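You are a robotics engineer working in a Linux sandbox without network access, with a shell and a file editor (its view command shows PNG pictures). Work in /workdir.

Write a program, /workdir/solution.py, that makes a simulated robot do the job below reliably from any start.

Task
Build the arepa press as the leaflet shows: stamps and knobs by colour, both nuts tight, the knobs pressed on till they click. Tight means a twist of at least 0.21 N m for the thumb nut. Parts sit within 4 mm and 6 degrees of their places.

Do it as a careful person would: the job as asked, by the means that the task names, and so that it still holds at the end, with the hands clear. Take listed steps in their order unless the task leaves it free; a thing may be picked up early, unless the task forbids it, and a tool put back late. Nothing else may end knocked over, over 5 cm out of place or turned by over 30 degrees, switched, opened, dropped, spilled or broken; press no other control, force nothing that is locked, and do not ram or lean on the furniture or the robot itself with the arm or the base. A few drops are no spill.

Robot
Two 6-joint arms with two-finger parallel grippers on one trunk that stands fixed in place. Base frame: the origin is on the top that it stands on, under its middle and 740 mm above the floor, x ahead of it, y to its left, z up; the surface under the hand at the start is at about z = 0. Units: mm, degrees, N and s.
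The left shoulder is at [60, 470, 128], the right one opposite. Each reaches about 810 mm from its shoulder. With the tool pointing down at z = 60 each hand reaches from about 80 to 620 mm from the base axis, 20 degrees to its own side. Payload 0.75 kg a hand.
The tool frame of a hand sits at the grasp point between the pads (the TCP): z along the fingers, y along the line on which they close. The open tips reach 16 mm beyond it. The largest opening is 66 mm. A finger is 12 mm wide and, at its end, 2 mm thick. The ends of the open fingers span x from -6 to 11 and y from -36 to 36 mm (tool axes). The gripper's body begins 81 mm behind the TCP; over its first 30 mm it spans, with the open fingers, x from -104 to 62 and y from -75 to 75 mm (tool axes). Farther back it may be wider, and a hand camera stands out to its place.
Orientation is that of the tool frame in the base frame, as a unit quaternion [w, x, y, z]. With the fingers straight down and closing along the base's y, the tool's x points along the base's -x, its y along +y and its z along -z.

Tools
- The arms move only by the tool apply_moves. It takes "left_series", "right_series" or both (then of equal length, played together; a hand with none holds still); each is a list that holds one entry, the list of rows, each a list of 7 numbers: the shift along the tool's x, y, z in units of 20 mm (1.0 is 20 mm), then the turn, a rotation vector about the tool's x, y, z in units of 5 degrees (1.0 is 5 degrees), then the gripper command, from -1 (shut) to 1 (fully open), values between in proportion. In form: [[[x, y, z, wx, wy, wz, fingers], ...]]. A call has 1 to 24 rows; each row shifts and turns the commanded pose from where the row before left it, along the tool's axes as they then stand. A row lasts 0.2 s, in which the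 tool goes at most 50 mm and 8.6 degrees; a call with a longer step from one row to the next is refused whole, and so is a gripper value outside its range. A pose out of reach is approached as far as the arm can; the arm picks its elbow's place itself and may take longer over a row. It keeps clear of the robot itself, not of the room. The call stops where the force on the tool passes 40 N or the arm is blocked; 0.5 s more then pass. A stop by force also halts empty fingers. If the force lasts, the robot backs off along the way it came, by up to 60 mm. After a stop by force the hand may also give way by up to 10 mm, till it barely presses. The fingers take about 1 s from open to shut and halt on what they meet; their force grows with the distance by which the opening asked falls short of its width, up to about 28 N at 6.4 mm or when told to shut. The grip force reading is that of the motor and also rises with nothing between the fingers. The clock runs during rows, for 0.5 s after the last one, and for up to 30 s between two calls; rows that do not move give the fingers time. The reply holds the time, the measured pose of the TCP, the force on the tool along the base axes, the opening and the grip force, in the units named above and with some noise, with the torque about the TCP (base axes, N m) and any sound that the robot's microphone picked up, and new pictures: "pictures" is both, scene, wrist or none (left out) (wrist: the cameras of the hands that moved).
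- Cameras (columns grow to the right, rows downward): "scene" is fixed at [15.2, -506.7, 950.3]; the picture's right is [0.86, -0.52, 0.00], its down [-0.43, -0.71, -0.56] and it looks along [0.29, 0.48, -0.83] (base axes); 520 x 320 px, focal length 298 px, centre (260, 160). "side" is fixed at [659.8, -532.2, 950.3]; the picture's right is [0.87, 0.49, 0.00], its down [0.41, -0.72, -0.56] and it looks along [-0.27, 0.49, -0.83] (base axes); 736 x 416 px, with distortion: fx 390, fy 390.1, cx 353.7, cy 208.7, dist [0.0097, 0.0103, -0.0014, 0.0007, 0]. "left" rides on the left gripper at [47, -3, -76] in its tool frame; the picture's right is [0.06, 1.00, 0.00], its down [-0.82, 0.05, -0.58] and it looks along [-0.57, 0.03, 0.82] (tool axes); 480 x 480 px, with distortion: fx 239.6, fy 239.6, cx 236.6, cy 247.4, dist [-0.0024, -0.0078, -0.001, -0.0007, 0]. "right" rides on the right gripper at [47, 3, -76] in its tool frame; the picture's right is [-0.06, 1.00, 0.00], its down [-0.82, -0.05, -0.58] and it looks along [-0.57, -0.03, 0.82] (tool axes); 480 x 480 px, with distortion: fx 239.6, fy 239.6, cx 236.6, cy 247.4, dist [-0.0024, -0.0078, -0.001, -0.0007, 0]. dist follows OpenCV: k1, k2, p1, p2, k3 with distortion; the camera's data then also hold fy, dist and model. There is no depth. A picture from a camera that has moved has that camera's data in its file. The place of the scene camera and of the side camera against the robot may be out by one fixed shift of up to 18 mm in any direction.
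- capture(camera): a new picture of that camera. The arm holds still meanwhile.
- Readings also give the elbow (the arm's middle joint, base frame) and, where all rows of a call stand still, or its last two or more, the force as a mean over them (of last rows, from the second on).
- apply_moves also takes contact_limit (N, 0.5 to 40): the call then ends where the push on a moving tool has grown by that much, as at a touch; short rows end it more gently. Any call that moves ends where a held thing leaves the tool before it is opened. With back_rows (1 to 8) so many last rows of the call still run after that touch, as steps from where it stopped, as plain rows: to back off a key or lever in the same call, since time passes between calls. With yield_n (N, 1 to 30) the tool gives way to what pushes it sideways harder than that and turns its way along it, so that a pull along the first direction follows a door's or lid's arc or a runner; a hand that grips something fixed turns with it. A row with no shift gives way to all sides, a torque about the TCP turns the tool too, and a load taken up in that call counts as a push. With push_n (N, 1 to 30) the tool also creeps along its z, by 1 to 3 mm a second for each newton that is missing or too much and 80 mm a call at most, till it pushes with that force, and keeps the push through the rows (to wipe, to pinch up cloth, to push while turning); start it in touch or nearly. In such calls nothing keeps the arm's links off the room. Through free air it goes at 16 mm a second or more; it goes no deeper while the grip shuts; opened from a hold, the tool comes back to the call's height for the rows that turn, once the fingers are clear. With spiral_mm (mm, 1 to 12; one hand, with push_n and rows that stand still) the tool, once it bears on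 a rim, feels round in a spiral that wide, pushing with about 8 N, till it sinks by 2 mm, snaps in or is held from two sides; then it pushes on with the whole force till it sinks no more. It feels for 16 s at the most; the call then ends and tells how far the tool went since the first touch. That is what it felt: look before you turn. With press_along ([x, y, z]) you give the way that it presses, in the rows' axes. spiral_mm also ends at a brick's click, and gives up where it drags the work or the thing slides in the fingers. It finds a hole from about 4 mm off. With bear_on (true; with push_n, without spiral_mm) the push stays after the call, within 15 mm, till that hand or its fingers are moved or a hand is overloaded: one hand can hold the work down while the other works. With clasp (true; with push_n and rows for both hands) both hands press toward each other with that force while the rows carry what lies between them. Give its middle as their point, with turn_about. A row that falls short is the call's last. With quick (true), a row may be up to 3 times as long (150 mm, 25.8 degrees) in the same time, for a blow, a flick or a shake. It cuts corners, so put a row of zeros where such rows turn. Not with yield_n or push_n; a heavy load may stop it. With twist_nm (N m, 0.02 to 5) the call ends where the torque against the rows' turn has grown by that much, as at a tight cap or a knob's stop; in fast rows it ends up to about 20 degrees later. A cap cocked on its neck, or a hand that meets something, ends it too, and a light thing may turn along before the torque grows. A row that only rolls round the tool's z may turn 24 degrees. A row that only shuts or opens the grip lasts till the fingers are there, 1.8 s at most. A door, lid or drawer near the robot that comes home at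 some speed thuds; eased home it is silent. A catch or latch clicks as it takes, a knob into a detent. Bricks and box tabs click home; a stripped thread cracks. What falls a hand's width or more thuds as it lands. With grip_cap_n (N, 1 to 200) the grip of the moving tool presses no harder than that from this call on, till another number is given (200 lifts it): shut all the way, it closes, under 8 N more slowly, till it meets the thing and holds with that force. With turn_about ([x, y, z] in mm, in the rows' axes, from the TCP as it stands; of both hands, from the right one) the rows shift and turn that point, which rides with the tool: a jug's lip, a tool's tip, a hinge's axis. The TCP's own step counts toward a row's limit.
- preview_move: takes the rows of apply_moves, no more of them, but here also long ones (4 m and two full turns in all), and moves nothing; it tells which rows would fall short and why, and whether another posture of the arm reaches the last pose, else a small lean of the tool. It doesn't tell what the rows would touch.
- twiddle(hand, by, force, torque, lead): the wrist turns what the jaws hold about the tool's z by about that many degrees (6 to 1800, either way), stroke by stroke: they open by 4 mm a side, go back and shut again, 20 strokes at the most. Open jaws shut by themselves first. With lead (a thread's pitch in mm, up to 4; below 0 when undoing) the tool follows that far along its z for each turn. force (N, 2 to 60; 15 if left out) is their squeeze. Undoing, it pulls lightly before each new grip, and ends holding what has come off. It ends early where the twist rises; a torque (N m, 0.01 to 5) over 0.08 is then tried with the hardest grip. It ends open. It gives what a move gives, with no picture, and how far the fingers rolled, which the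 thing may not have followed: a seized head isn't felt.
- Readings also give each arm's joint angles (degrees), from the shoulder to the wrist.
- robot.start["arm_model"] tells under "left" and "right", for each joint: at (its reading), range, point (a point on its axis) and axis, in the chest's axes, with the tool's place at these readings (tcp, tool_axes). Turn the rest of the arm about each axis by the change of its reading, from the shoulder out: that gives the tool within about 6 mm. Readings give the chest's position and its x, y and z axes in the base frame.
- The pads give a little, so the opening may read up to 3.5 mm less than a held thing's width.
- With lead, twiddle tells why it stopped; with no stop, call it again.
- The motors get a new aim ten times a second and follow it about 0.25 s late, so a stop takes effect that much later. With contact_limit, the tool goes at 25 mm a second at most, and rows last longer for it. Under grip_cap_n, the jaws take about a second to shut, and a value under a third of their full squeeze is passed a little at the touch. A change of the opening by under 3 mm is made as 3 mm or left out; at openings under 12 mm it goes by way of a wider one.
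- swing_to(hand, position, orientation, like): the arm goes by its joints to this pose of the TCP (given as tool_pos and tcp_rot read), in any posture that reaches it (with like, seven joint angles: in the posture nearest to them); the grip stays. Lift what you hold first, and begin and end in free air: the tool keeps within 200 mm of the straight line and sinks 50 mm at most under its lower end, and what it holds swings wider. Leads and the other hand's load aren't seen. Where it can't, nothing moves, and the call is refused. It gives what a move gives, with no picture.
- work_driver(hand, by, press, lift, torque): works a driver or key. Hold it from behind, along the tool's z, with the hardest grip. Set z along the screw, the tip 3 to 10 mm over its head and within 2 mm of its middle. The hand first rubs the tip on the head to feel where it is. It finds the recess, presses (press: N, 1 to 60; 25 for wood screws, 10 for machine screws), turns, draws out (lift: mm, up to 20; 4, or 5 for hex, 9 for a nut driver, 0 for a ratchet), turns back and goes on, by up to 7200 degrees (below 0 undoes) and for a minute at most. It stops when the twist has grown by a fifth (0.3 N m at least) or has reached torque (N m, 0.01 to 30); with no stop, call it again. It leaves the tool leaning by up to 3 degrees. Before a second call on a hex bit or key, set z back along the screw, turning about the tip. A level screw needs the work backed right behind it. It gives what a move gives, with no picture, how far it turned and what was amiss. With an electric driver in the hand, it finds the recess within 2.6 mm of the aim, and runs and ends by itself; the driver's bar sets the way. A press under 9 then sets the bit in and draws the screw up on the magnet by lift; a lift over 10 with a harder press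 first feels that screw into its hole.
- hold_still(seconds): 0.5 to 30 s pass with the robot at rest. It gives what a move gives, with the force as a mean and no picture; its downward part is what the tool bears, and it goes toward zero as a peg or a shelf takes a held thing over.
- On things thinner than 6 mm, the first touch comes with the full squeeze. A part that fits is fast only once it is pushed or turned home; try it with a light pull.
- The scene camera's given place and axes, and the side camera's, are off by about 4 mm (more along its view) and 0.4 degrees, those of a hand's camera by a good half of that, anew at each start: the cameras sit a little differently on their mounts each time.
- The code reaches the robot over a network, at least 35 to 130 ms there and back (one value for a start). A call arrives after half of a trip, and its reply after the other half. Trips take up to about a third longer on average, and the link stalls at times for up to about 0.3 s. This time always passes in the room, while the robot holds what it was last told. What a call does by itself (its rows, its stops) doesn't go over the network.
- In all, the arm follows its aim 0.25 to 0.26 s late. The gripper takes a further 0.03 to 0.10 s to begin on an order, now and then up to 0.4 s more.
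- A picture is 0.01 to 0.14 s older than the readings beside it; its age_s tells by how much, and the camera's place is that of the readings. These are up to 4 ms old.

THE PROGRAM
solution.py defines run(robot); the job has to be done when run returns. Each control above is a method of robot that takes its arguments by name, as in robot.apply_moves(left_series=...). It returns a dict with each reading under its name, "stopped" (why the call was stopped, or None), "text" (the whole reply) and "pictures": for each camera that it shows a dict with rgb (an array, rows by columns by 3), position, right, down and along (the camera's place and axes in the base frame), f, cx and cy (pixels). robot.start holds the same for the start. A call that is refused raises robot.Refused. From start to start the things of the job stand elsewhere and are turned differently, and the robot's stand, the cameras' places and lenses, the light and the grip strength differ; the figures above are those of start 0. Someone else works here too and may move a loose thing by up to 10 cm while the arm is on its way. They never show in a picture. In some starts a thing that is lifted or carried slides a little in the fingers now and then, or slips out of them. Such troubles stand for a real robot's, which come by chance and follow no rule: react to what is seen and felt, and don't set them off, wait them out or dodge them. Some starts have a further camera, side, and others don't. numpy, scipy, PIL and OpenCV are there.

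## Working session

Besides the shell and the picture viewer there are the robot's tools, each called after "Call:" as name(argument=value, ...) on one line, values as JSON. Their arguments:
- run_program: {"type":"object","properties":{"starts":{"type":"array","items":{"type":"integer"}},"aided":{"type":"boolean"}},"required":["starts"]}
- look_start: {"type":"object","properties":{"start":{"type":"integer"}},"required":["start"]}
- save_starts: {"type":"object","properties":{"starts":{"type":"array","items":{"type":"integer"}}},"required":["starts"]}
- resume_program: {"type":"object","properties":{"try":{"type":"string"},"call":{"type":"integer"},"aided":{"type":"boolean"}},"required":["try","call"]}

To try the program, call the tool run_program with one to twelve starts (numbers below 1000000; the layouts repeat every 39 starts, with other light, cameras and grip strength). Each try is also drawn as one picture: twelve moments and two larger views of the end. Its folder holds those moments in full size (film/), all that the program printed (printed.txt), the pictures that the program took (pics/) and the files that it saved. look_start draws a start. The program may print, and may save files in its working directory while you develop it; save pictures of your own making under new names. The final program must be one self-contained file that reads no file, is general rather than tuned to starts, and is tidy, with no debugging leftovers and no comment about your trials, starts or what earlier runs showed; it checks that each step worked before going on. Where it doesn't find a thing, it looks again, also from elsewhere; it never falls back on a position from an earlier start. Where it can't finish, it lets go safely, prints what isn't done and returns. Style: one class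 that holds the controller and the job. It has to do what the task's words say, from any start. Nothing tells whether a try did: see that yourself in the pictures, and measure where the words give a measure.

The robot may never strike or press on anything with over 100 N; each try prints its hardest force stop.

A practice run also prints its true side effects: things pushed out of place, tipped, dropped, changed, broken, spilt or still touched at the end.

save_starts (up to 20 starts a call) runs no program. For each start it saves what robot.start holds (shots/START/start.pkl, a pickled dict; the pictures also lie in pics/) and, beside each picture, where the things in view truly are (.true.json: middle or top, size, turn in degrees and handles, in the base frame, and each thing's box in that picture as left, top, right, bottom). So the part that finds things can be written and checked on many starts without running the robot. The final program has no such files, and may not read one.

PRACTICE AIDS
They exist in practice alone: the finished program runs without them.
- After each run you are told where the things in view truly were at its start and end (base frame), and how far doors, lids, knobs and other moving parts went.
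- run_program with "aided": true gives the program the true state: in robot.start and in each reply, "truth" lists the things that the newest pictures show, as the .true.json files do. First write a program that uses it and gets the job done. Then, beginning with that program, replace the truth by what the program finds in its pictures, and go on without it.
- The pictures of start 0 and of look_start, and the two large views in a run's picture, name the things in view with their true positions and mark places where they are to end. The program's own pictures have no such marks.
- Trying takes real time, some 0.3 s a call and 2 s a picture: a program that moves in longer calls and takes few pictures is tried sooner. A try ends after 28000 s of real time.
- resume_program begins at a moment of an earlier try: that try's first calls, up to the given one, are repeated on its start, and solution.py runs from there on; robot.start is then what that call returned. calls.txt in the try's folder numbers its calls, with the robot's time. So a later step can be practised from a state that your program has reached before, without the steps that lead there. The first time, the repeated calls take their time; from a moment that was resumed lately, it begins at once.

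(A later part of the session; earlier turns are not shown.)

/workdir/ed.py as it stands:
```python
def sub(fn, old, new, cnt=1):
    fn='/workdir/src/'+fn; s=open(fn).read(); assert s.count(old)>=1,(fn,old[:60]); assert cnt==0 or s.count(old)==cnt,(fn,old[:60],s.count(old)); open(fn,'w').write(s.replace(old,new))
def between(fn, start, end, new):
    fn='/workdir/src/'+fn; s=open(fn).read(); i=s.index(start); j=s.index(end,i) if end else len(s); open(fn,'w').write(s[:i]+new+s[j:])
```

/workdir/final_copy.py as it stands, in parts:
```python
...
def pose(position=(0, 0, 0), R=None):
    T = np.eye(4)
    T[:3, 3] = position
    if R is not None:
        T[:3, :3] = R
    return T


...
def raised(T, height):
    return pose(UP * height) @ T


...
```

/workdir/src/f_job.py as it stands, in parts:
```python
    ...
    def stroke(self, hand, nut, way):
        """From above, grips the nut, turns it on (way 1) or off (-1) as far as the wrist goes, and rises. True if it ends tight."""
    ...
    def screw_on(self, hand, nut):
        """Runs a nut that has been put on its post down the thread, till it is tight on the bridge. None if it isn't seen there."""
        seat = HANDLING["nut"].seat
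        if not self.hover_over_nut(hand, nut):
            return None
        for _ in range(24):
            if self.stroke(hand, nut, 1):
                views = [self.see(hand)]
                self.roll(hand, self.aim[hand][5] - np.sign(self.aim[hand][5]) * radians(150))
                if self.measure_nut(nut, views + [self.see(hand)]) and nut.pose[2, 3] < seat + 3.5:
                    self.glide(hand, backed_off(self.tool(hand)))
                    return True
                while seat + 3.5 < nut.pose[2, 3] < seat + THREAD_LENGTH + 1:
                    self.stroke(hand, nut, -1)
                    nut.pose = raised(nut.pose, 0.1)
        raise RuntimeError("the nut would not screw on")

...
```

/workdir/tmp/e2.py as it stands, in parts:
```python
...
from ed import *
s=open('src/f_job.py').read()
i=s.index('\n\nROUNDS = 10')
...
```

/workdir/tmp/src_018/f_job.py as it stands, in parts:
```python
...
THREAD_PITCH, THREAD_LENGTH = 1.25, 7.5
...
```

```bash
cd /workdir && grep -E "RESULT|TROUBLE|Error" runs/028_start*/notes.txt | sed 's/  */ /g; s/runs.028_start//; s/.notes.txt//' | cut -c1-200
```

```text
103: 89 TROUBLE the ring slipped out of the fingers
103: 96 RESULT ring None [90, 'trouble', 0] [(0, [458.0, 275.0, 14.0])] 77
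103: 122 RESULT ring None [0] [(180, [239.0, -271.0, 14.0])] 29
103: 136 RESULT ring None [0] [(180, [525.0, -328.0, 14.0])] 7
103: 152 RESULT ring None [0] [(0, [260.0, 358.0, 14.0])] 8
103: 204 RESULT sleeve None [90, 90, 0] [(0, [585.0, 426.0, 28.0])] 111
103: 256 RESULT sleeve None [90, 90, 0] [(0, [123.0, -233.0, 28.0])] 106
107: 74 RESULT ring None [0] [(0, [550.0, -110.0, 14.0])] 6
107: 89 RESULT ring None [0] [] 7
107: 264 RESULT ring None [0, 'unseen', 'notfound'] [(0, [161.0, -233.0, 14.0]), (0, [258.0, 122.0, 14.0]), (0, [550.0, -110.0, 14.0]), (2, [397.0, 165.0, 112.0])] 364
107: 290 RESULT ring None [0] [] 32
107: 343 RESULT sleeve None [90, 90, 0] [] 104
107: 430 RESULT sleeve None ['notfound'] [(0, [386.0, 234.0, 28.0]), (0, [476.0, -334.0, 28.0])] 153
109: 74 RESULT ring None [0] [(0, [250.0, -265.0, 14.0])] 6
109: 91 RESULT ring None [0] [(180, [-66.0, 76.0, 14.0])] 10
109: 145 RESULT ring None [90, 90, 0] [] 109
109: 257 RESULT ring None ['notfound'] [(0, [47.0, -261.0, 14.0]), (0, [283.0, 411.0, 14.0]), (0, [250.0, -265.0, 14.0]), (180, [-66.0, 76.0, 14.0])] 223
109: 312 RESULT sleeve None [90, 0] [] 122
109: 349 RESULT sleeve None [90, 0] [] 60
```

```bash
cd /workdir && ./ln 028_start109 145 257 | head -50; echo; ./ln 028_start107 343 430 | head -40; ls runs/028_start109/film runs/028_start107/film | tr '\n' ' '
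```

```text
 145 refind [-2.4 -1.8 -0.4] 64 1.0
 145 RESULT ring None [90, 90, 0] [] 109
 145 FIRST ring None [ 52.9 -261.6 0. ] right 0
 148 refind [ 0.3 0.7 -1.2] 64 1.0
 150 refind [0.2 0.7 0.2] 64 0.98
 151 close_in 22.0 0 [ 0.8 -1.3 -0.4]
 152 close_in 0.0 0 [ 1. -0.9 -0.1]
 153 gripped 55.0 33.0
 156 RELEASE [ 61.8 -283.1 114.2]
 !! 157 heard: thud
 159 inspect ring None [ 76.4 -370.9 42. ] 0
 165 detour
 168 inspect ring None [ 96.6 -345.8 42. ] 1
 199 inspect ring None [ 59. -15.1 42. ] 1
 208 inspect ring None [363.4 29.3 42. ] 3
 243 inspect ring None [578. 155.5 42. ] 3
 250 inspect ring None [356.6 107.6 42. ] 3
 250 inspect ring None [167.3 463.2 42. ] 0
 257 inspect ring None [306.7 116.5 42. ] 3
 257 RESULT ring None ['notfound'] [(0, [47.0, -261.0, 14.0]), (0, [283.0, 411.0, 14.0]), (0, [250.0, -265.0, 14.0]), (180, [-66.0, 76.0, 14.0])] 223
 257 FIRST sleeve None [442.7 -30.1 0. ] right 15

 343 refind [ 0.8 -0.3 -0.9] 34 0.91
 343 RESULT sleeve None [90, 90, 0] [] 104
 343 FIRST sleeve None [389.2 234.9 0. ] left 0
 346 refind [-0.5 -1. -0.9] 34 0.94
 348 refind [ 0.1 0.1 -1.5] 55 0.96
 349 close_in 22.0 0 [ 0.1 -2. 0. ]
 350 close_in 0.0 0 [ 0.5 -1.1 -0.1]
 351 gripped 22.9 24.3
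 353 RELEASE [382.2 233.6 99. ]
 !! 354 heard: thud
 369 inspect sleeve None [364. 110. 18.] 3
 385 detour
 400 inspect sleeve None [151.7 439.7 18. ] 0
 430 RESULT sleeve None ['notfound'] [(0, [386.0, 234.0, 28.0]), (0, [476.0, -334.0, 28.0])] 153
runs/028_start107/film: 00_0s.png 01_43s.png 02_68s.png 03_110s.png 04_166s.png 05_207s.png 06_292s.png 07_363s.png 08_508s.png 09_713s.png 10_798s.png 11_926s.png  runs/028_start109/film: 00_0s.png 01_28s.png 02_67s.png 03_93s.png 04_134s.png 05_172s.png 06_253s.png 07_322s.png 08_400s.png 09_493s.png 10_708s.png 11_797s.png 
```

View /workdir/runs/028_start109/film.png

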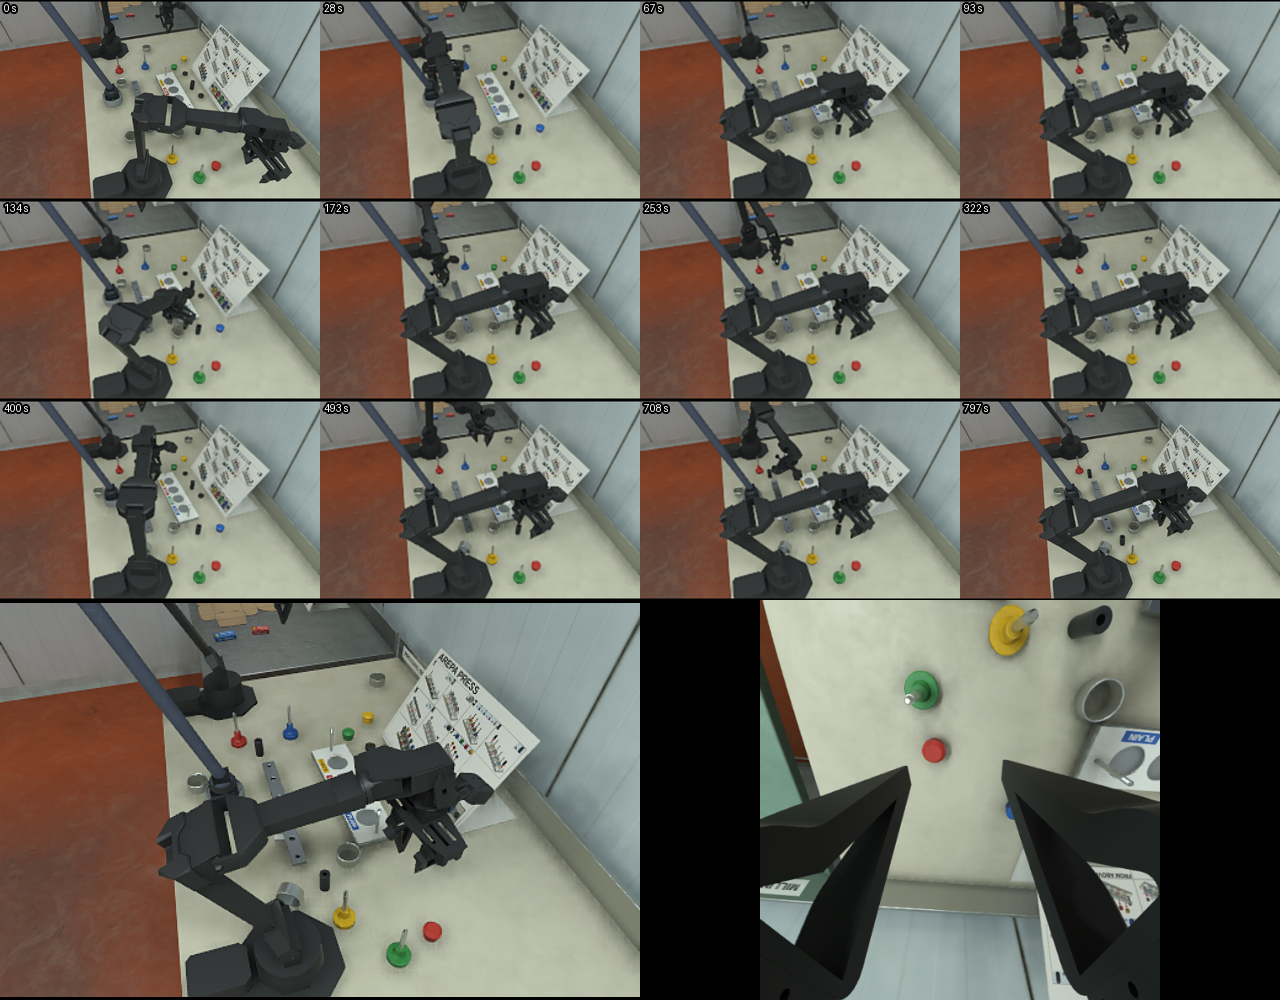

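```bash
cd /workdir && grep -h -o "heard: [a-z ,]*" runs/*/notes.txt | sort | uniq -c; python - <<'E'
import glob,numpy as np
fin=[];mx=[]
for d in sorted(glob.glob('/workdir/runs/0*_start*')):
    try: L=[l.split() for l in open(d+'/notes.txt')]
    except: continue
    tw=[]
    for p in L:
        if len(p)>2 and p[1]=='twist':
            try: tw.append(float(p[2]))
            except: pass
        if len(p)>4 and p[1]=='stroke':
            if p[4]=='True' and tw: fin.append((max(tw),d[-12:]))
            tw=[]
fin.sort(); print(len(fin),fin[:8],fin[-8:])
E
grep -E "twist|stroke" runs/027_start105/notes.txt | sed 's/  */ /g' | head -20; ./sm 027 0 >/dev/null; grep -n "stroke.*True" runs/027_start105/notes.txt
```

```text
      1 heard: pop
    198 heard: snap
     22 heard: snap stopped in row 
     78 heard: thud
      1 heard: thud hardest press of base, trunk or arm so far
      3 heard: thud stopped in row 
      1 heard: thud stops so far
114 [(0.39, '/022_start40'), (0.42, '/018_start20'), (0.45, '/023_start55'), (0.45, '/025_start60'), (0.45, '027_start105'), (0.46, '/024_start58'), (0.47, '/023_start86'), (0.48, '/022_start48')] [(0.7, '/025_start62'), (0.7, '/026_start83'), (0.71, '/023_start76'), (0.72, '/018_start23'), (0.72, '/025_start70'), (0.72, '027_start111'), (0.78, '027_start109'), (0.79, '/026_start72')]
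 453 stroke 331.3 28.3 False 101.5
 462 stroke 330.91 28.1 False 98.47
 472 stroke 331.23 30.0 False 97.78
 482 stroke 331.1 29.2 False 97.41
 492 stroke 331.67 27.9 False 97.64
 503 stroke 331.18 29.8 False 97.33
 514 twist 0.45 35.26
 515 twist 0.43 38.44
 515 stroke 203.87 30.1 True 97.14
 551 stroke 330.7 28.2 False 99.71
 560 stroke 331.05 30.1 False 100.58
 570 stroke 331.41 28.2 False 97.5
 580 stroke 331.43 28.1 False 97.5
 591 stroke 331.06 30.1 False 96.88
 601 stroke 331.3 28.1 False 96.97
 613 twist 0.43 44.85
 614 twist 0.55 47.14
 614 stroke 212.43 28.1 True 96.42
305:   515 stroke 203.87 30.1 True 97.14
362:   614 stroke 212.43 28.1 True 96.42
```

```bash
cd /workdir && python - <<'E'
import glob,numpy as np
rows=[]
for d in sorted(glob.glob('/workdir/runs/02[2-7]_start*')+glob.glob('/workdir/runs/01[6-9]_start*')):
    try: L=[l.split() for l in open(d+'/notes.txt')]
    except: continue
    tw=[];seqs=[];g=[]
    for p in L:
        if len(p)>3 and p[1]=='gripped' and float(p[2])>5: g.append(float(p[3]))
        if len(p)>2 and p[1]=='twist':
            try: tw.append(float(p[2]))
            except: pass
        if len(p)>4 and p[1]=='stroke':
            if tw and max(tw)>0.2: seqs.append((p[4][0],tw))
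            tw=[]
    if seqs: rows.append((np.median(g),d[-12:],seqs))
rows.sort(key=lambda r:r[0])
for r in rows[:8]+rows[-3:]: print(round(r[0],1),r[1],r[2])
print([ (r[1],round(r[0]),s[1]) for r in rows for s in r[2] if s[0]=='F'])
E
```

```text
22.8 /022_start40 [('T', [0.3, 0.37, 0.39, 0.49]), ('T', [0.25, 0.39, 0.39])]
22.9 /025_start62 [('T', [0.37, 0.57, 0.59]), ('T', [0.31, 0.59, 0.7])]
22.9 /025_start69 [('T', [0.33, 0.55, 0.68]), ('T', [0.44, 0.69])]
22.9 /026_start82 [('T', [0.39, 0.52]), ('T', [0.32, 0.57, 0.57])]
23.0 /026_start83 [('T', [0.39, 0.49]), ('T', [0.28, 0.55, 0.7])]
23.0 /018_start20 [('T', [0.37, 0.42, 0.41]), ('F', [0.52, 0.36, 0.32, 0.25, 0.27]), ('T', [0.35, 0.52, 0.56])]
23.0 /022_start42 [('T', [0.37, 0.36, 0.48, 0.51]), ('T', [0.35, 0.57, 0.58])]
23.9 027_start107 [('T', [0.34, 0.37, 0.38, 0.5, 0.64]), ('T', [0.37, 0.53, 0.54])]
33.1 /026_start71 [('T', [0.27, 0.58, 0.63]), ('T', [0.39, 0.56])]
33.1 027_start101 [('T', [0.2, 0.46, 0.59]), ('T', [0.31, 0.51, 0.58])]
33.1 027_start111 [('T', [0.23, 0.57, 0.64]), ('T', [0.59, 0.72])]
[('/018_start20', 23, [0.52, 0.36, 0.32, 0.25, 0.27]), ('s/017_start3', 26, [0.12, 0.17, 0.12, 0.21, 0.22, 0.25, 0.25, 0.23, 0.26, 0.28, 0.23, 0.19, 0.19, 0.12]), ('/023_start54', 30, [0.3, 0.24, 0.24, 0.27, 0.26, 0.26, 0.36, 0.33, 0.36, 0.4, 0.34, 0.37, 0.35, 0.41, 0.1, 0.23, 0.26, 0.37, 0.26, 0.38, 0.31, 0.35, 0.35, 0.38, 0.15, 0.11, 0.14, 0.17]), ('/018_start19', 33, [-0.01, -0.05, -0.01, 0.1, 0.16, 0.23, 0.34, 0.25, 0.54, 0.22, 0.19, 0.2, 0.25, -0.06])]
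```

```bash
cd /workdir && python - <<'E'
from ed import *
sub('f_job.py','''                while seat + 3.5 < nut.pose[2, 3] < seat + THREAD_LENGTH + 1:
                    self.stroke(hand, nut, -1)
                    nut.pose = raised(nut.pose, 0.1)
''','''                for _ in range(8):  # a nut that binds early has gone on askew, and is run off again
                    if seat + 3.5 < nut.pose[2, 3] < seat + THREAD_LENGTH + 1:
                        self.stroke(hand, nut, -1)
''')
E
./mk; rm -rf runs/00*_start*/pics runs/01[0-5]_start*/pics
```

```text
(no output)
```

Call:
run_program(starts=[112,113,114,115,116,117,118,119,120,121,122,124])

```text
start 112: the program ran to its end; ended at 1509 s after 714 calls; force stops 0; side effects: none; picture: runs/029_start112/film.png
truly, at the start (base frame, mm): arepa press bed middle [412.0, -32.0, 52.0], turned -87.0 degrees; mould ring middle [486.0, -423.0, 14.0], turned -12.0 degrees; yellow dough stamp middle [285.0, -332.0, 56.0], turned -122.0 degrees; mould ring middle [296.0, 344.0, 14.0], turned 1.0 degrees; red dough stamp middle [278.0, 240.0, 56.0], turned -109.0 degrees; mould ring middle [239.0, -419.0, 14.0], turned -147.0 degrees; green dough stamp middle [342.0, -416.0, 56.0], turned -53.0 degrees; mould ring middle [136.0, 138.0, 14.0], turned -147.0 degrees; blue dough stamp middle [391.0, 435.0, 56.0], turned 116.0 degrees; guide bridge middle [202.0, -115.0, 9.0], turned 50.0 degrees; spacer sleeve middle [365.0, 205.0, 28.0], turned 106.0 degrees; spacer sleeve middle [572.0, 44.0, 28.0], turned -80.0 degrees; yellow palm knob middle [404.0, 270.0, 15.0], turned -99.0 degrees; red palm knob middle [532.0, -341.0, 15.0], turned -141.0 degrees; green palm knob middle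 [498.0, 290.0, 15.0], turned -42.0 degrees; blue palm knob middle [395.0, -312.0, 15.0], turned -79.0 degrees
truly, at the end (base frame, mm): arepa press bed middle [412.0, -32.0, 52.0], turned -87.0 degrees; mould ring middle [419.0, -140.0, 29.0], turned 40.0 degrees; yellow dough stamp middle [410.0, 76.0, 71.0], turned -34.0 degrees; mould ring middle [410.0, 75.0, 29.0], turned -15.0 degrees; red dough stamp middle [412.0, 3.0, 71.0], turned -116.0 degrees; mould ring middle [416.0, -68.0, 29.0], turned -103.0 degrees; green dough stamp middle [416.0, -68.0, 71.0], turned -17.0 degrees; mould ring middle [413.0, 3.0, 29.0], turned -131.0 degrees; blue dough stamp middle [419.0, -140.0, 71.0], turned -5.0 degrees; guide bridge middle [414.0, -32.0, 82.0], turned 93.0 degrees; spacer sleeve middle [407.0, 129.0, 48.0], turned 74.0 degrees; spacer sleeve middle [422.0, -194.0, 48.0], turned -103.0 degrees; yellow palm knob middle [410.0, 76.0, 130.0], turned -124.0 degrees; red palm knob middle [412.0, 3.0, 130.0], turned -100.0 degrees; green palm knob middle [416.0, -68.0, 130.0], turned -119.0 degrees; blue palm knob middle [419.0, -140.0, 130.0], turned -60.0 degrees
all steps done

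start 113: the program ran to its end; ended at 1531 s after 715 calls; force stops 1, the hardest at 40 N; side effects: none; picture: runs/029_start113/film.png
truly, at the start (base frame, mm): arepa press bed middle [431.0, -107.0, 52.0], turned -82.0 degrees; mould ring middle [152.0, -88.0, 14.0], turned 38.0 degrees; yellow dough stamp middle [457.0, -565.0, 56.0], turned -109.0 degrees; mould ring middle [132.0, 37.0, 14.0], turned -21.0 degrees; red dough stamp middle [161.0, 145.0, 56.0], turned 128.0 degrees; mould ring middle [468.0, -461.0, 14.0], turned -176.0 degrees; green dough stamp middle [408.0, -387.0, 56.0], turned 171.0 degrees; mould ring middle [309.0, 158.0, 14.0], turned 81.0 degrees; blue dough stamp middle [401.0, 211.0, 56.0], turned -30.0 degrees; guide bridge middle [302.0, -153.0, 18.0], turned -90.0 degrees; spacer sleeve middle [576.0, 289.0, 28.0], turned -61.0 degrees; spacer sleeve middle [384.0, -483.0, 28.0], turned 143.0 degrees; yellow palm knob middle [511.0, 238.0, 15.0], turned 156.0 degrees; red palm knob middle [588.0, -473.0, 15.0], turned 167.0 degrees; green palm knob middle [536.0, 122.0, 15.0], turned -94.0 degrees; blue palm knob middle [489.0, -335.0, 15.0], turned -111.0 degrees
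truly, at the end (base frame, mm): arepa press bed middle [431.0, -107.0, 52.0], turned -82.0 degrees; mould ring middle [438.0, -143.0, 29.0], turned 33.0 degrees; yellow dough stamp middle [419.0, 1.0, 71.0], turned -44.0 degrees; mould ring middle [429.0, -70.0, 29.0], turned -58.0 degrees; red dough stamp middle [428.0, -71.0, 71.0], turned 95.0 degrees; mould ring middle [447.0, -213.0, 29.0], turned -113.0 degrees; green dough stamp middle [438.0, -142.0, 71.0], turned -160.0 degrees; mould ring middle [419.0, 1.0, 29.0], turned 42.0 degrees; blue dough stamp middle [447.0, -213.0, 71.0], turned -106.0 degrees; guide bridge middle [433.0, -106.0, 82.0], turned -82.0 degrees; spacer sleeve middle [412.0, 54.0, 48.0], turned -92.0 degrees; spacer sleeve middle [455.0, -267.0, 48.0], turned -156.0 degrees; yellow palm knob middle [419.0, 1.0, 130.0], turned 129.0 degrees; red palm knob middle [428.0, -71.0, 130.0], turned -144.0 degrees; green palm knob middle [438.0, -142.0, 130.0], turned -169.0 degrees; blue palm knob middle [447.0, -213.0, 130.0], turned -141.0 degrees
all steps done

start 114: the program ran to its end; ended at 1539 s after 712 calls; force stops 0; side effects: none; picture: runs/029_start114/film.png
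truly, at the start (base frame, mm): arepa press bed middle [418.0, -20.0, 52.0], turned -90.0 degrees; mould ring middle [641.0, -316.0, 14.0], turned -151.0 degrees; yellow dough stamp middle [215.0, -367.0, 56.0], turned 61.0 degrees; mould ring middle [485.0, 405.0, 14.0], turned 120.0 degrees; red dough stamp middle [354.0, 245.0, 56.0], turned -133.0 degrees; mould ring middle [301.0, -224.0, 14.0], turned 119.0 degrees; green dough stamp middle [454.0, -309.0, 56.0], turned 29.0 degrees; mould ring middle [473.0, 253.0, 14.0], turned -5.0 degrees; blue dough stamp middle [377.0, 365.0, 56.0], turned -64.0 degrees; guide bridge middle [208.0, 29.0, 6.0], turned -86.0 degrees; spacer sleeve middle [254.0, 274.0, 28.0], turned -145.0 degrees; spacer sleeve middle [371.0, -443.0, 28.0], turned 53.0 degrees; yellow palm knob middle [566.0, 292.0, 15.0], turned 85.0 degrees; red palm knob middle [563.0, -365.0, 15.0], turned -1.0 degrees; green palm knob middle [536.0, 178.0, 15.0], turned 138.0 degrees; blue palm knob middle [536.0, -243.0, 15.0], turned 39.0 degrees
truly, at the end (base frame, mm): arepa press bed middle [418.0, -20.0, 52.0], turned -90.0 degrees; mould ring middle [419.0, -128.0, 29.0], turned 131.0 degrees; yellow dough stamp middle [419.0, 88.0, 71.0], turned 128.0 degrees; mould ring middle [419.0, 88.0, 29.0], turned 82.0 degrees; red dough stamp middle [419.0, 17.0, 71.0], turned -148.0 degrees; mould ring middle [420.0, -55.0, 29.0], turned 124.0 degrees; green dough stamp middle [420.0, -56.0, 71.0], turned 56.0 degrees; mould ring middle [419.0, 16.0, 29.0], turned -43.0 degrees; blue dough stamp middle [419.0, -128.0, 71.0], turned -78.0 degrees; guide bridge middle [419.0, -19.0, 82.0], turned -90.0 degrees; spacer sleeve middle [419.0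, 142.0, 48.0], turned -175.0 degrees; spacer sleeve middle [420.0, -181.0, 48.0], turned 118.0 degrees; yellow palm knob middle [419.0, 88.0, 130.0], turned 56.0 degrees; red palm knob middle [419.0, 17.0, 130.0], turned 38.0 degrees; green palm knob middle [420.0, -56.0, 130.0], turned 38.0 degrees; blue palm knob middle [419.0, -128.0, 130.0], turned 56.0 degrees
Trouble: the knob would not click
all steps done

start 115: the program ran to its end; ended at 1501 s after 705 calls; force stops 0; side effects: none; picture: runs/029_start115/film.png
truly, at the start (base frame, mm): arepa press bed middle [418.0, -20.0, 52.0], turned -90.0 degrees; mould ring middle [232.0, -333.0, 14.0], turned -28.0 degrees; yellow dough stamp middle [321.0, -480.0, 56.0], turned -62.0 degrees; mould ring middle [558.0, 266.0, 14.0], turned -153.0 degrees; red dough stamp middle [131.0, 279.0, 56.0], turned 16.0 degrees; mould ring middle [560.0, -428.0, 14.0], turned -104.0 degrees; green dough stamp middle [427.0, -372.0, 56.0], turned -108.0 degrees; mould ring middle [167.0, 178.0, 14.0], turned 33.0 degrees; blue dough stamp middle [322.0, 358.0, 56.0], turned -111.0 degrees; guide bridge middle [205.0, -19.0, 14.0], turned 138.0 degrees; spacer sleeve middle [524.0, 111.0, 28.0], turned 69.0 degrees; spacer sleeve middle [319.0, -295.0, 28.0], turned 84.0 degrees; yellow palm knob middle [402.0, 243.0, 15.0], turned -86.0 degrees; red palm knob middle [549.0, -299.0, 15.0], turned -65.0 degrees; green palm knob middle [482.0, 202.0, 15.0], turned 89.0 degrees; blue palm knob middle [474.0, -301.0, 15.0], turned 149.0 degrees
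truly, at the end (base frame, mm): arepa press bed middle [418.0, -20.0, 52.0], turned -90.0 degrees; mould ring middle [420.0, -56.0, 29.0], turned -16.0 degrees; yellow dough stamp middle [420.0, 88.0, 71.0], turned 14.0 degrees; mould ring middle [420.0, 88.0, 29.0], turned -176.0 degrees; red dough stamp middle [420.0, 15.0, 71.0], turned 155.0 degrees; mould ring middle [420.0, -128.0, 29.0], turned -49.0 degrees; green dough stamp middle [419.0, -56.0, 71.0], turned -75.0 degrees; mould ring middle [420.0, 15.0, 29.0], turned 52.0 degrees; blue dough stamp middle [420.0, -128.0, 71.0], turned -165.0 degrees; guide bridge middle [420.0, -20.0, 82.0], turned 90.0 degrees; spacer sleeve middle [420.0, 143.0, 48.0], turned 41.0 degrees; spacer sleeve middle [420.0, -182.0, 48.0], turned 123.0 degrees; yellow palm knob middle [420.0, 88.0, 130.0], turned -100.0 degrees; red palm knob middle [420.0, 15.0, 130.0], turned -32.0 degrees; green palm knob middle [419.0, -56.0, 130.0], turned 91.0 degrees; blue palm knob middle [420.0, -128.0, 130.0], turned 171.0 degrees
all steps done

start 116: the program ran to its end; ended at 1430 s after 677 calls; force stops 1, the hardest at 40 N; side effects: none; picture: runs/029_start116/film.png
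truly, at the start (base frame, mm): arepa press bed middle [403.0, -79.0, 52.0], turned -88.0 degrees; mould ring middle [209.0, -410.0, 14.0], turned -83.0 degrees; yellow dough stamp middle [344.0, -324.0, 56.0], turned 143.0 degrees; mould ring middle [169.0, 313.0, 14.0], turned 26.0 degrees; red dough stamp middle [217.0, 155.0, 56.0], turned 4.0 degrees; mould ring middle [204.0, -215.0, 14.0], turned 70.0 degrees; green dough stamp middle [315.0, -500.0, 56.0], turned -67.0 degrees; mould ring middle [204.0, -134.0, 14.0], turned -89.0 degrees; blue dough stamp middle [450.0, 172.0, 56.0], turned -113.0 degrees; guide bridge middle [291.0, -67.0, 18.0], turned -86.0 degrees; spacer sleeve middle [282.0, 251.0, 28.0], turned 177.0 degrees; spacer sleeve middle [465.0, -509.0, 28.0], turned -179.0 degrees; yellow palm knob middle [412.0, 256.0, 15.0], turned 166.0 degrees; red palm knob middle [523.0, -347.0, 15.0], turned -179.0 degrees; green palm knob middle [532.0, 123.0, 15.0], turned 87.0 degrees; blue palm knob middle [426.0, -368.0, 15.0], turned 2.0 degrees
truly, at the end (base frame, mm): arepa press bed middle [403.0, -79.0, 52.0], turned -88.0 degrees; mould ring middle [410.0, -186.0, 29.0], turned 55.0 degrees; yellow dough stamp middle [400.0, 30.0, 71.0], turned 171.0 degrees; mould ring middle [401.0, 30.0, 29.0], turned 92.0 degrees; red dough stamp middle [404.0, -42.0, 71.0], turned -1.0 degrees; mould ring middle [406.0, -115.0, 29.0], turned 71.0 degrees; green dough stamp middle [407.0, -115.0, 71.0], turned -13.0 degrees; mould ring middle [403.0, -43.0, 29.0], turned -106.0 degrees; blue dough stamp middle [410.0, -186.0, 71.0], turned 176.0 degrees; guide bridge middle [405.0, -78.0, 82.0], turned -88.0 degrees; spacer sleeve middle [399.0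, 84.0, 48.0], turned 157.0 degrees; spacer sleeve middle [412.0, -240.0, 48.0], turned -93.0 degrees; yellow palm knob middle [400.0, 30.0, 130.0], turned 142.0 degrees; red palm knob middle [404.0, -42.0, 130.0], turned -143.0 degrees; green palm knob middle [406.0, -115.0, 130.0], turned 18.0 degrees; blue palm knob middle [410.0, -186.0, 130.0], turned 27.0 degrees
all steps done

start 117: the program ran to its end; ended at 1467 s after 708 calls; force stops 0; side effects: none; picture: runs/029_start117/film.png
truly, at the start (base frame, mm): arepa press bed middle [387.0, 14.0, 52.0], turned -90.0 degrees; mould ring middle [194.0, -387.0, 14.0], turned 111.0 degrees; yellow dough stamp middle [322.0, -366.0, 56.0], turned -45.0 degrees; mould ring middle [150.0, 39.0, 14.0], turned -46.0 degrees; red dough stamp middle [308.0, 297.0, 56.0], turned 58.0 degrees; mould ring middle [445.0, -293.0, 14.0], turned 0.0 degrees; green dough stamp middle [327.0, -489.0, 56.0], turned 97.0 degrees; mould ring middle [233.0, 400.0, 14.0], turned 136.0 degrees; blue dough stamp middle [328.0, 387.0, 56.0], turned 92.0 degrees; guide bridge middle [286.0, -50.0, 18.0], turned -90.0 degrees; spacer sleeve middle [641.0, 242.0, 28.0], turned 8.0 degrees; spacer sleeve middle [575.0, -190.0, 28.0], turned -130.0 degrees; yellow palm knob middle [602.0, 321.0, 15.0], turned -96.0 degrees; red palm knob middle [496.0, -386.0, 15.0], turned 80.0 degrees; green palm knob middle [486.0, 279.0, 15.0], turned 55.0 degrees; blue palm knob middle [579.0, -280.0, 15.0], turned 172.0 degrees
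truly, at the end (base frame, mm): arepa press bed middle [387.0, 14.0, 52.0], turned -90.0 degrees; mould ring middle [389.0, -93.0, 29.0], turned -112.0 degrees; yellow dough stamp middle [389.0, 123.0, 71.0], turned 29.0 degrees; mould ring middle [389.0, 50.0, 29.0], turned -20.0 degrees; red dough stamp middle [389.0, 50.0, 71.0], turned 41.0 degrees; mould ring middle [389.0, -22.0, 29.0], turned 25.0 degrees; green dough stamp middle [389.0, -21.0, 71.0], turned 155.0 degrees; mould ring middle [388.0, 123.0, 29.0], turned 113.0 degrees; blue dough stamp middle [389.0, -93.0, 71.0], turned 13.0 degrees; guide bridge middle [389.0, 14.0, 82.0], turned -90.0 degrees; spacer sleeve middle [389.0, 175.0, 48.0], turned 2.0 degrees; spacer sleeve middle [390.0, -148.0, 48.0], turned -98.0 degrees; yellow palm knob middle [389.0, 123.0, 130.0], turned -128.0 degrees; red palm knob middle [389.0, 50.0, 130.0], turned 120.0 degrees; green palm knob middle [389.0, -21.0, 130.0], turned 29.0 degrees; blue palm knob middle [389.0, -93.0, 130.0], turned -161.0 degrees
all steps done

start 118: the program ran to its end; ended at 1484 s after 683 calls; force stops 0; side effects: none; picture: runs/029_start118/film.png
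truly, at the start (base frame, mm): arepa press bed middle [418.0, -20.0, 52.0], turned -90.0 degrees; mould ring middle [559.0, -152.0, 14.0], turned 22.0 degrees; yellow dough stamp middle [214.0, -396.0, 56.0], turned 93.0 degrees; mould ring middle [177.0, 205.0, 14.0], turned 3.0 degrees; red dough stamp middle [331.0, 326.0, 56.0], turned -118.0 degrees; mould ring middle [214.0, -310.0, 14.0], turned 74.0 degrees; green dough stamp middle [381.0, -319.0, 56.0], turned 171.0 degrees; mould ring middle [624.0, 319.0, 14.0], turned -79.0 degrees; blue dough stamp middle [518.0, 382.0, 56.0], turned 7.0 degrees; guide bridge middle [271.0, -42.0, 18.0], turned -108.0 degrees; spacer sleeve middle [554.0, 240.0, 28.0], turned -123.0 degrees; spacer sleeve middle [533.0, 38.0, 28.0], turned -171.0 degrees; yellow palm knob middle [438.0, 229.0, 15.0], turned 103.0 degrees; red palm knob middle [565.0, -318.0, 15.0], turned 81.0 degrees; green palm knob middle [500.0, 235.0, 15.0], turned -90.0 degrees; blue palm knob middle [481.0, -288.0, 15.0], turned 118.0 degrees
truly, at the end (base frame, mm): arepa press bed middle [418.0, -20.0, 52.0], turned -90.0 degrees; mould ring middle [420.0, -55.0, 29.0], turned 38.0 degrees; yellow dough stamp middle [420.0, 88.0, 71.0], turned -62.0 degrees; mould ring middle [420.0, 15.0, 29.0], turned 17.0 degrees; red dough stamp middle [420.0, 16.0, 71.0], turned -142.0 degrees; mould ring middle [419.0, -127.0, 29.0], turned 90.0 degrees; green dough stamp middle [420.0, -55.0, 71.0], turned -165.0 degrees; mould ring middle [420.0, 88.0, 29.0], turned -20.0 degrees; blue dough stamp middle [420.0, -127.0, 71.0], turned -89.0 degrees; guide bridge middle [420.0, -19.0, 82.0], turned -90.0 degrees; spacer sleeve middle [421.0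, 142.0, 48.0], turned -159.0 degrees; spacer sleeve middle [419.0, -182.0, 48.0], turned 171.0 degrees; yellow palm knob middle [420.0, 88.0, 130.0], turned 98.0 degrees; green palm knob middle [420.0, -55.0, 130.0], turned -160.0 degrees; blue palm knob middle [420.0, -127.0, 130.0], turned 137.0 degrees; thumb nut middle [420.0, 142.0, 97.0], turned -78.0 degrees
all steps done

start 119: the program ran to its end; ended at 1701 s after 800 calls; force stops 0; side effects: none; picture: runs/029_start119/film.png
truly, at the start (base frame, mm): arepa press bed middle [412.0, -93.0, 52.0], turned -99.0 degrees; mould ring middle [567.0, -342.0, 14.0], turned 143.0 degrees; yellow dough stamp middle [355.0, -520.0, 56.0], turned 87.0 degrees; mould ring middle [209.0, 81.0, 14.0], turned -112.0 degrees; red dough stamp middle [232.0, 269.0, 56.0], turned -81.0 degrees; mould ring middle [359.0, -387.0, 14.0], turned 3.0 degrees; green dough stamp middle [438.0, -535.0, 56.0], turned -149.0 degrees; mould ring middle [311.0, 145.0, 14.0], turned 84.0 degrees; blue dough stamp middle [405.0, 237.0, 56.0], turned 77.0 degrees; guide bridge middle [277.0, -228.0, 18.0], turned -89.0 degrees; spacer sleeve middle [500.0, 281.0, 28.0], turned 71.0 degrees; spacer sleeve middle [578.0, -418.0, 28.0], turned -105.0 degrees; yellow palm knob middle [466.0, 343.0, 15.0], turned 16.0 degrees; red palm knob middle [498.0, -457.0, 15.0], turned -120.0 degrees; green palm knob middle [540.0, 210.0, 15.0], turned -30.0 degrees; blue palm knob middle [431.0, -333.0, 15.0], turned 27.0 degrees
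truly, at the end (base frame, mm): arepa press bed middle [412.0, -93.0, 52.0], turned -99.0 degrees; mould ring middle [407.0, -128.0, 29.0], turned 123.0 degrees; yellow dough stamp middle [430.0, 14.0, 71.0], turned 150.0 degrees; mould ring middle [419.0, -57.0, 29.0], turned -143.0 degrees; red dough stamp middle [419.0, -56.0, 71.0], turned 32.0 degrees; mould ring middle [397.0, -200.0, 29.0], turned 27.0 degrees; green dough stamp middle [408.0, -128.0, 71.0], turned -94.0 degrees; mould ring middle [430.0, 14.0, 29.0], turned 12.0 degrees; blue dough stamp middle [397.0, -200.0, 71.0], turned -36.0 degrees; guide bridge middle [413.0, -93.0, 82.0], turned -99.0 degrees; spacer sleeve middle [439.0, 67.0, 48.0], turned 36.0 degrees; spacer sleeve middle [388.0, -254.0, 48.0], turned -49.0 degrees; yellow palm knob middle [430.0, 14.0, 130.0], turned -21.0 degrees; red palm knob middle [419.0, -56.0, 130.0], turned -73.0 degrees; green palm knob middle [408.0, -128.0, 130.0], turned -111.0 degrees; blue palm knob middle [397.0, -200.0, 130.0], turned 93.0 degrees
Trouble: the stamp slipped out of the fingers
all steps done

start 120: the program ran to its end; ended at 1610 s after 758 calls; force stops 0; side effects: none; picture: runs/029_start120/film.png
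truly, at the start (base frame, mm): arepa press bed middle [305.0, -90.0, 52.0], turned -89.0 degrees; mould ring middle [295.0, -426.0, 14.0], turned -179.0 degrees; yellow dough stamp middle [211.0, -521.0, 56.0], turned 144.0 degrees; mould ring middle [6.0, 153.0, 14.0], turned 4.0 degrees; red dough stamp middle [186.0, 168.0, 56.0], turned 70.0 degrees; mould ring middle [515.0, -403.0, 14.0], turned 31.0 degrees; green dough stamp middle [330.0, -567.0, 56.0], turned 79.0 degrees; mould ring middle [407.0, 99.0, 14.0], turned -179.0 degrees; blue dough stamp middle [362.0, 261.0, 56.0], turned 73.0 degrees; guide bridge middle [95.0, -108.0, 17.0], turned -86.0 degrees; spacer sleeve middle [255.0, 217.0, 28.0], turned 98.0 degrees; spacer sleeve middle [431.0, -157.0, 28.0], turned 93.0 degrees; yellow palm knob middle [556.0, 187.0, 15.0], turned 98.0 degrees; red palm knob middle [410.0, -371.0, 15.0], turned -58.0 degrees; green palm knob middle [344.0, 182.0, 15.0], turned 39.0 degrees; blue palm knob middle [223.0, -325.0, 15.0], turned -64.0 degrees
truly, at the end (base frame, mm): arepa press bed middle [304.0, -90.0, 52.0], turned -89.0 degrees; mould ring middle [307.0, -126.0, 29.0], turned -136.0 degrees; yellow dough stamp middle [304.0, 19.0, 71.0], turned 56.0 degrees; mould ring middle [309.0, -198.0, 29.0], turned 106.0 degrees; red dough stamp middle [306.0, -54.0, 71.0], turned 72.0 degrees; mould ring middle [306.0, -54.0, 29.0], turned 83.0 degrees; green dough stamp middle [307.0, -125.0, 71.0], turned 158.0 degrees; mould ring middle [305.0, 19.0, 29.0], turned -178.0 degrees; blue dough stamp middle [309.0, -198.0, 71.0], turned 3.0 degrees; guide bridge middle [306.0, -89.0, 82.0], turned -89.0 degrees; spacer sleeve middle [304.0, 73.0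, 48.0], turned 83.0 degrees; spacer sleeve middle [309.0, -252.0, 48.0], turned 128.0 degrees; yellow palm knob middle [304.0, 19.0, 130.0], turned 80.0 degrees; red palm knob middle [306.0, -54.0, 130.0], turned -15.0 degrees; green palm knob middle [307.0, -125.0, 130.0], turned -20.0 degrees; blue palm knob middle [309.0, -198.0, 130.0], turned -102.0 degrees
Trouble: the left hand was stopped on its way: out of reach
all steps done

start 121: the program ran to its end; ended at 1490 s after 691 calls; force stops 2, the hardest at 40 N; side effects: none; picture: runs/029_start121/film.png
truly, at the start (base frame, mm): arepa press bed middle [418.0, -120.0, 52.0], turned -90.0 degrees; mould ring middle [331.0, -559.0, 14.0], turned 178.0 degrees; yellow dough stamp middle [206.0, -412.0, 56.0], turned -1.0 degrees; mould ring middle [310.0, 38.0, 14.0], turned -105.0 degrees; red dough stamp middle [389.0, 313.0, 56.0], turned -49.0 degrees; mould ring middle [312.0, -269.0, 14.0], turned -23.0 degrees; green dough stamp middle [359.0, -446.0, 56.0], turned -4.0 degrees; mould ring middle [537.0, 29.0, 14.0], turned -32.0 degrees; blue dough stamp middle [353.0, 206.0, 56.0], turned 88.0 degrees; guide bridge middle [150.0, 22.0, 6.0], turned 109.0 degrees; spacer sleeve middle [631.0, 139.0, 28.0], turned -10.0 degrees; spacer sleeve middle [177.0, -196.0, 28.0], turned 113.0 degrees; yellow palm knob middle [474.0, 111.0, 15.0], turned -14.0 degrees; red palm knob middle [440.0, -451.0, 15.0], turned -28.0 degrees; green palm knob middle [560.0, 137.0, 15.0], turned 18.0 degrees; blue palm knob middle [629.0, -410.0, 15.0], turned -158.0 degrees
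truly, at the end (base frame, mm): arepa press bed middle [418.0, -120.0, 52.0], turned -90.0 degrees; mould ring middle [419.0, -227.0, 29.0], turned -117.0 degrees; yellow dough stamp middle [419.0, -11.0, 71.0], turned -139.0 degrees; mould ring middle [420.0, -11.0, 29.0], turned -116.0 degrees; red dough stamp middle [419.0, -83.0, 71.0], turned -112.0 degrees; mould ring middle [420.0, -155.0, 29.0], turned -2.0 degrees; green dough stamp middle [420.0, -155.0, 71.0], turned 30.0 degrees; mould ring middle [420.0, -83.0, 29.0], turned -66.0 degrees; blue dough stamp middle [420.0, -227.0, 71.0], turned 31.0 degrees; guide bridge middle [420.0, -120.0, 82.0], turned 90.0 degrees; spacer sleeve middle [420.0, 43.0, 48.0], turned -29.0 degrees; spacer sleeve middle [420.0, -282.0, 48.0], turned 119.0 degrees; yellow palm knob middle [419.0, -11.0, 130.0], turned -11.0 degrees; red palm knob middle [419.0, -83.0, 130.0], turned 13.0 degrees; green palm knob middle [420.0, -155.0, 130.0], turned -43.0 degrees; blue palm knob middle [420.0, -227.0, 130.0], turned -131.0 degrees
all steps done

start 122: the program ran to its end; ended at 1565 s after 740 calls; force stops 0; side effects: none; picture: runs/029_start122/film.png
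truly, at the start (base frame, mm): arepa press bed middle [424.0, -95.0, 52.0], turned -92.0 degrees; mould ring middle [672.0, -392.0, 14.0], turned -11.0 degrees; yellow dough stamp middle [189.0, -395.0, 56.0], turned 156.0 degrees; mould ring middle [404.0, 174.0, 14.0], turned -122.0 degrees; red dough stamp middle [311.0, 177.0, 56.0], turned -56.0 degrees; mould ring middle [313.0, -353.0, 14.0], turned 59.0 degrees; green dough stamp middle [450.0, -529.0, 56.0], turned -57.0 degrees; mould ring middle [182.0, 149.0, 14.0], turned 176.0 degrees; blue dough stamp middle [381.0, 282.0, 56.0], turned -98.0 degrees; guide bridge middle [212.0, -78.0, 6.0], turned -79.0 degrees; spacer sleeve middle [485.0, 304.0, 28.0], turned 30.0 degrees; spacer sleeve middle [301.0, -509.0, 28.0], turned -91.0 degrees; yellow palm knob middle [531.0, 234.0, 15.0], turned -159.0 degrees; red palm knob middle [547.0, -372.0, 15.0], turned 177.0 degrees; green palm knob middle [545.0, 87.0, 15.0], turned -27.0 degrees; blue palm knob middle [303.0, -258.0, 15.0], turned 11.0 degrees
truly, at the end (base frame, mm): arepa press bed middle [424.0, -95.0, 52.0], turned -92.0 degrees; mould ring middle [422.0, -202.0, 29.0], turned -68.0 degrees; yellow dough stamp middle [431.0, 13.0, 71.0], turned 31.0 degrees; mould ring middle [431.0, 14.0, 29.0], turned -159.0 degrees; red dough stamp middle [428.0, -58.0, 71.0], turned -87.0 degrees; mould ring middle [424.0, -131.0, 29.0], turned 90.0 degrees; green dough stamp middle [425.0, -130.0, 71.0], turned -3.0 degrees; mould ring middle [428.0, -59.0, 29.0], turned 148.0 degrees; blue dough stamp middle [422.0, -202.0, 71.0], turned -160.0 degrees; guide bridge middle [427.0, -94.0, 82.0], turned -92.0 degrees; spacer sleeve middle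 [432.0, 67.0, 48.0], turned -8.0 degrees; spacer sleeve middle [419.0, -256.0, 48.0], turned 8.0 degrees; yellow palm knob middle [431.0, 13.0, 130.0], turned 174.0 degrees; red palm knob middle [428.0, -58.0, 130.0], turned -143.0 degrees; green palm knob middle [425.0, -130.0, 130.0], turned -48.0 degrees; blue palm knob middle [422.0, -202.0, 130.0], turned -21.0 degrees
all steps done

start 124: the program ran to its end; ended at 1445 s after 659 calls; force stops 0; side effects: none; picture: runs/029_start124/film.png
truly, at the start (base frame, mm): arepa press bed middle [407.0, -25.0, 52.0], turned -87.0 degrees; mould ring middle [169.0, -241.0, 14.0], turned -2.0 degrees; yellow dough stamp middle [206.0, -465.0, 56.0], turned 179.0 degrees; mould ring middle [154.0, -14.0, 14.0], turned -45.0 degrees; red dough stamp middle [279.0, 297.0, 56.0], turned -118.0 degrees; mould ring middle [446.0, -334.0, 14.0], turned 15.0 degrees; green dough stamp middle [388.0, -480.0, 56.0], turned 10.0 degrees; mould ring middle [268.0, 157.0, 14.0], turned -60.0 degrees; blue dough stamp middle [396.0, 227.0, 56.0], turned 83.0 degrees; guide bridge middle [272.0, -109.0, 18.0], turned -86.0 degrees; spacer sleeve middle [369.0, 284.0, 28.0], turned 99.0 degrees; spacer sleeve middle [593.0, -174.0, 28.0], turned -70.0 degrees; yellow palm knob middle [573.0, 281.0, 15.0], turned -69.0 degrees; red palm knob middle [505.0, -504.0, 15.0], turned -149.0 degrees; green palm knob middle [523.0, 46.0, 15.0], turned 3.0 degrees; blue palm knob middle [531.0, -241.0, 15.0], turned 91.0 degrees
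truly, at the end (base frame, mm): arepa press bed middle [407.0, -25.0, 52.0], turned -87.0 degrees; mould ring middle [411.0, -60.0, 29.0], turned -16.0 degrees; yellow dough stamp middle [401.0, 83.0, 71.0], turned 79.0 degrees; mould ring middle [407.0, 10.0, 29.0], turned -19.0 degrees; red dough stamp middle [406.0, 11.0, 71.0], turned -131.0 degrees; mould ring middle [415.0, -131.0, 29.0], turned 49.0 degrees; green dough stamp middle [411.0, -59.0, 71.0], turned 65.0 degrees; mould ring middle [402.0, 84.0, 29.0], turned -57.0 degrees; blue dough stamp middle [414.0, -131.0, 71.0], turned -14.0 degrees; guide bridge middle [408.0, -25.0, 82.0], turned -87.0 degrees; spacer sleeve middle [399.0, 136.0, 48.0], turned 55.0 degrees; spacer sleeve middle [418.0, -186.0, 48.0], turned -48.0 degrees; yellow palm knob middle [401.0, 83.0, 130.0], turned -101.0 degrees; red palm knob middle [406.0, 11.0, 130.0], turned -106.0 degrees; green palm knob middle [411.0, -59.0, 130.0], turned 34.0 degrees; blue palm knob middle [414.0, -131.0, 130.0], turned 109.0 degrees
all steps done
```

```bash
cd /workdir && ./sm 029
```

```text
112:  insp 0 spir 0 plans 21
113:  92 the right tool went since the first touch: [0.8, 0.8, -0.5] the fo; insp 1 spir 3 plans 22
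114:  607 TROUBLE the knob would not click ; insp 0 spir 0 plans 20
115:  155 ASIDE nut None [537.9 8.8 0. ] 2.77 9.83 left 29 [488. 400. 0.]; insp 0 spir 1 plans 20
116:  96 the right tool went since the first touch: [-0.5, -1.6, -3.7] the ; insp 0 spir 2 plans 22
117:  insp 0 spir 3 plans 21
118:  insp 0 spir 1 plans 21
119:  225 heard: thud the held thing left the tool; 225 TROUBLE the stamp slipped out of the fingers ; insp 1 spir 1 plans 26
120:  70 left hand out of reach: the arm would meet the robot's body; short; 70 TROUBLE the left hand was stopped on its way: out of reach ; insp 2 spir 0 plans 22
121:  86 the right tool went since the first touch: [1.3, 1.6, -1.5] the fo; 112 the left tool went since the first touch: [0.6, -0.2, -1.5] the f; insp 0 spir 2 plans 22
122:  insp 0 spir 2 plans 22
124:  insp 1 spir 1 plans 19
```

```bash
cd /workdir; echo 118; ./nt 029_start118 14 15 | cut -c1-140; echo 114; ./ln 029_start114 585 622; echo 120; ./ln 029_start120 58 90
```

```text
118
 578 STATE 14 t 1259.5 real 1757
 578 PLAN knob red -36.0 [ 572.5 -311.8 0. ] 0 right 29 3.8 True
 581 refind [-0.6 0.6 -0. ] 44 1.0
 583 refind [ 1.2 -0.5 -0.1] 73 1.0
 584 close_in 22.0 0 [-2.1 2.4 5. ]
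 586 close_in 22.0 1 [-0.8 0.9 0.2]
 587 close_in 0.0 0 [-1.6 1.3 1.6]
 588 gripped 36.1 33.1
 592 bed 52 1.0 [-0.2 0.7 -0.9 0. 0. -0.2]
 592 hold 82 0.96 [ 0.2 -0.1 -0.4 -0.3 -0.5 0.1]
 594 lined [ 0. -0.4 132.8]
 595 sunk [ 0.2 -0.4 117. ] [-10.2, -14.5, -1.5]
 599 bed 74 1.0 [ 0. 0.8 -0.9 0. 0. 0. ]
 599 home 78 1.0 [-0.6 -0.2 2. ] 1.13
 606 came down [ 0.1 1. -0.1]
 !! 607 heard: snap
 !! 608 stopped in row 3 (left hand): the force on the tool changed by as much as was asked; the commanded pose now lies on the row's line, 
 608 pressed [ 2.2 -0.6 -1.4] [-3.7, 7.0, -0.5]
 610 STATE 15 t 1329.1 real 1836
114
 585 lined [ 0.4 0. 130.9]
 586 sunk [ -0.1 -0. 117.9] [-6.2, -10.5, 0.8]
 590 bed 78 1.0 [ 0.2 1.1 -1.5 0.1 0.1 0. ]
 590 home 76 1.0 [-0.2 -0.5 2.1] 0.48
 597 came down [-0.2 0.6 1.8]
 !! 599 stopped in row 2 (left hand): the force on the tool changed by as much as was asked; the commanded pose now lies on the row's line, as far alo
 599 pressed [ 2.3 -1.9 0.1] [-7.0, 8.6, -1.7]
 !! 601 stopped in row 3 (left hand): the force on the tool changed by as much as was asked; the commanded pose now lies on the row's line, as far alo
 601 pressed [ 4.1 -3.1 0.7] [-5.3, 7.1, -0.6]
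 !! 603 stopped in row 2 (left hand): the force on the tool changed by as much as was asked; the commanded pose now lies on the row's line, as far alo
 603 pressed [ 6.8 -6.8 1.3] [-4.9, 5.3, 0.1]
 !! 605 stopped in row 3 (left hand): the force on the tool changed by as much as was asked; the commanded pose now lies on the row's line, as far alo
 605 pressed [ 10.3 -10.8 1. ] [-2.9, 1.9, 0.7]
 607 TROUBLE the knob would not click 
 608 bed 46 1.0 [-0.9 -0.3 0.3 0.1 0.1 0. ]
 608 home 0 0.0 [-0. 0. 0.] 0.0
 613 bed 46 1.0 [-0.9 -0.3 0.3 0.1 0.1 0. ]
 613 bed 58 1.0 [ 0.4 0.7 -1.2 0. 0.1 -0.1]
 613 home 67 1.0 [-1. 0. 1.5] 0.79
 621 came down [0.2 0. 1.5]
120
 59 found 17 True 0.24
 59 STATE 0 t 116.7 real 134
 59 PLAN ring None -108.0 [ 6.4 150.1 0. ] 0 left 0 3.5 True
 59 detour
 62 refind [0.3 0.3 0.1] 64 0.84
 63 close_in 22.0 0 [-1.3 -0.5 0.5]
 64 close_in 0.0 0 [-0.3 -0.9 0.4]
 65 gripped 0.0 24.4
 68 detour
 !! 70 left hand out of reach, approached as far as the arm can: row 8 (row 8: the arm would meet the robot's body; short by 9.0 mm and 1.0 degrees)
 70 TROUBLE the left hand was stopped on its way: out of reach 
 70 PLAN ring None -108.0 [407.2 95.1 0. ] 0 left 0 1.1 True
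 72 refind [-0.2 0.5 -0.2] 64 1.0
 74 refind [-0.6 0.2 0.3] 64 0.88
 75 close_in 22.0 0 [0.1 0.2 1.2]
 76 close_in 0.0 0 [1.1 0. 2.8]
 78 close_in 0.0 1 [ 0.7 -0.1 0.4]
 79 gripped 55.1 31.2
 82 bed 105 0.77 [-0.4 0.2 0.4 0.1 -0.1 0. ]
 82 hold 116 0.76 [ 0.5 0.3 1.2 0. -2.4 -0. ]
 84 lined [ 0.4 -0.1 25.8]
 85 sunk [-1.1 -0.2 16.5] [-3.4, 6.1, 5.4]
 86 down [-0.4 0.4 13.9] [4.4, -8.3, 2.4]
 87 wiggled [ 0.5 0.5 12.9] [8.3, -15.4, 8.5]
```

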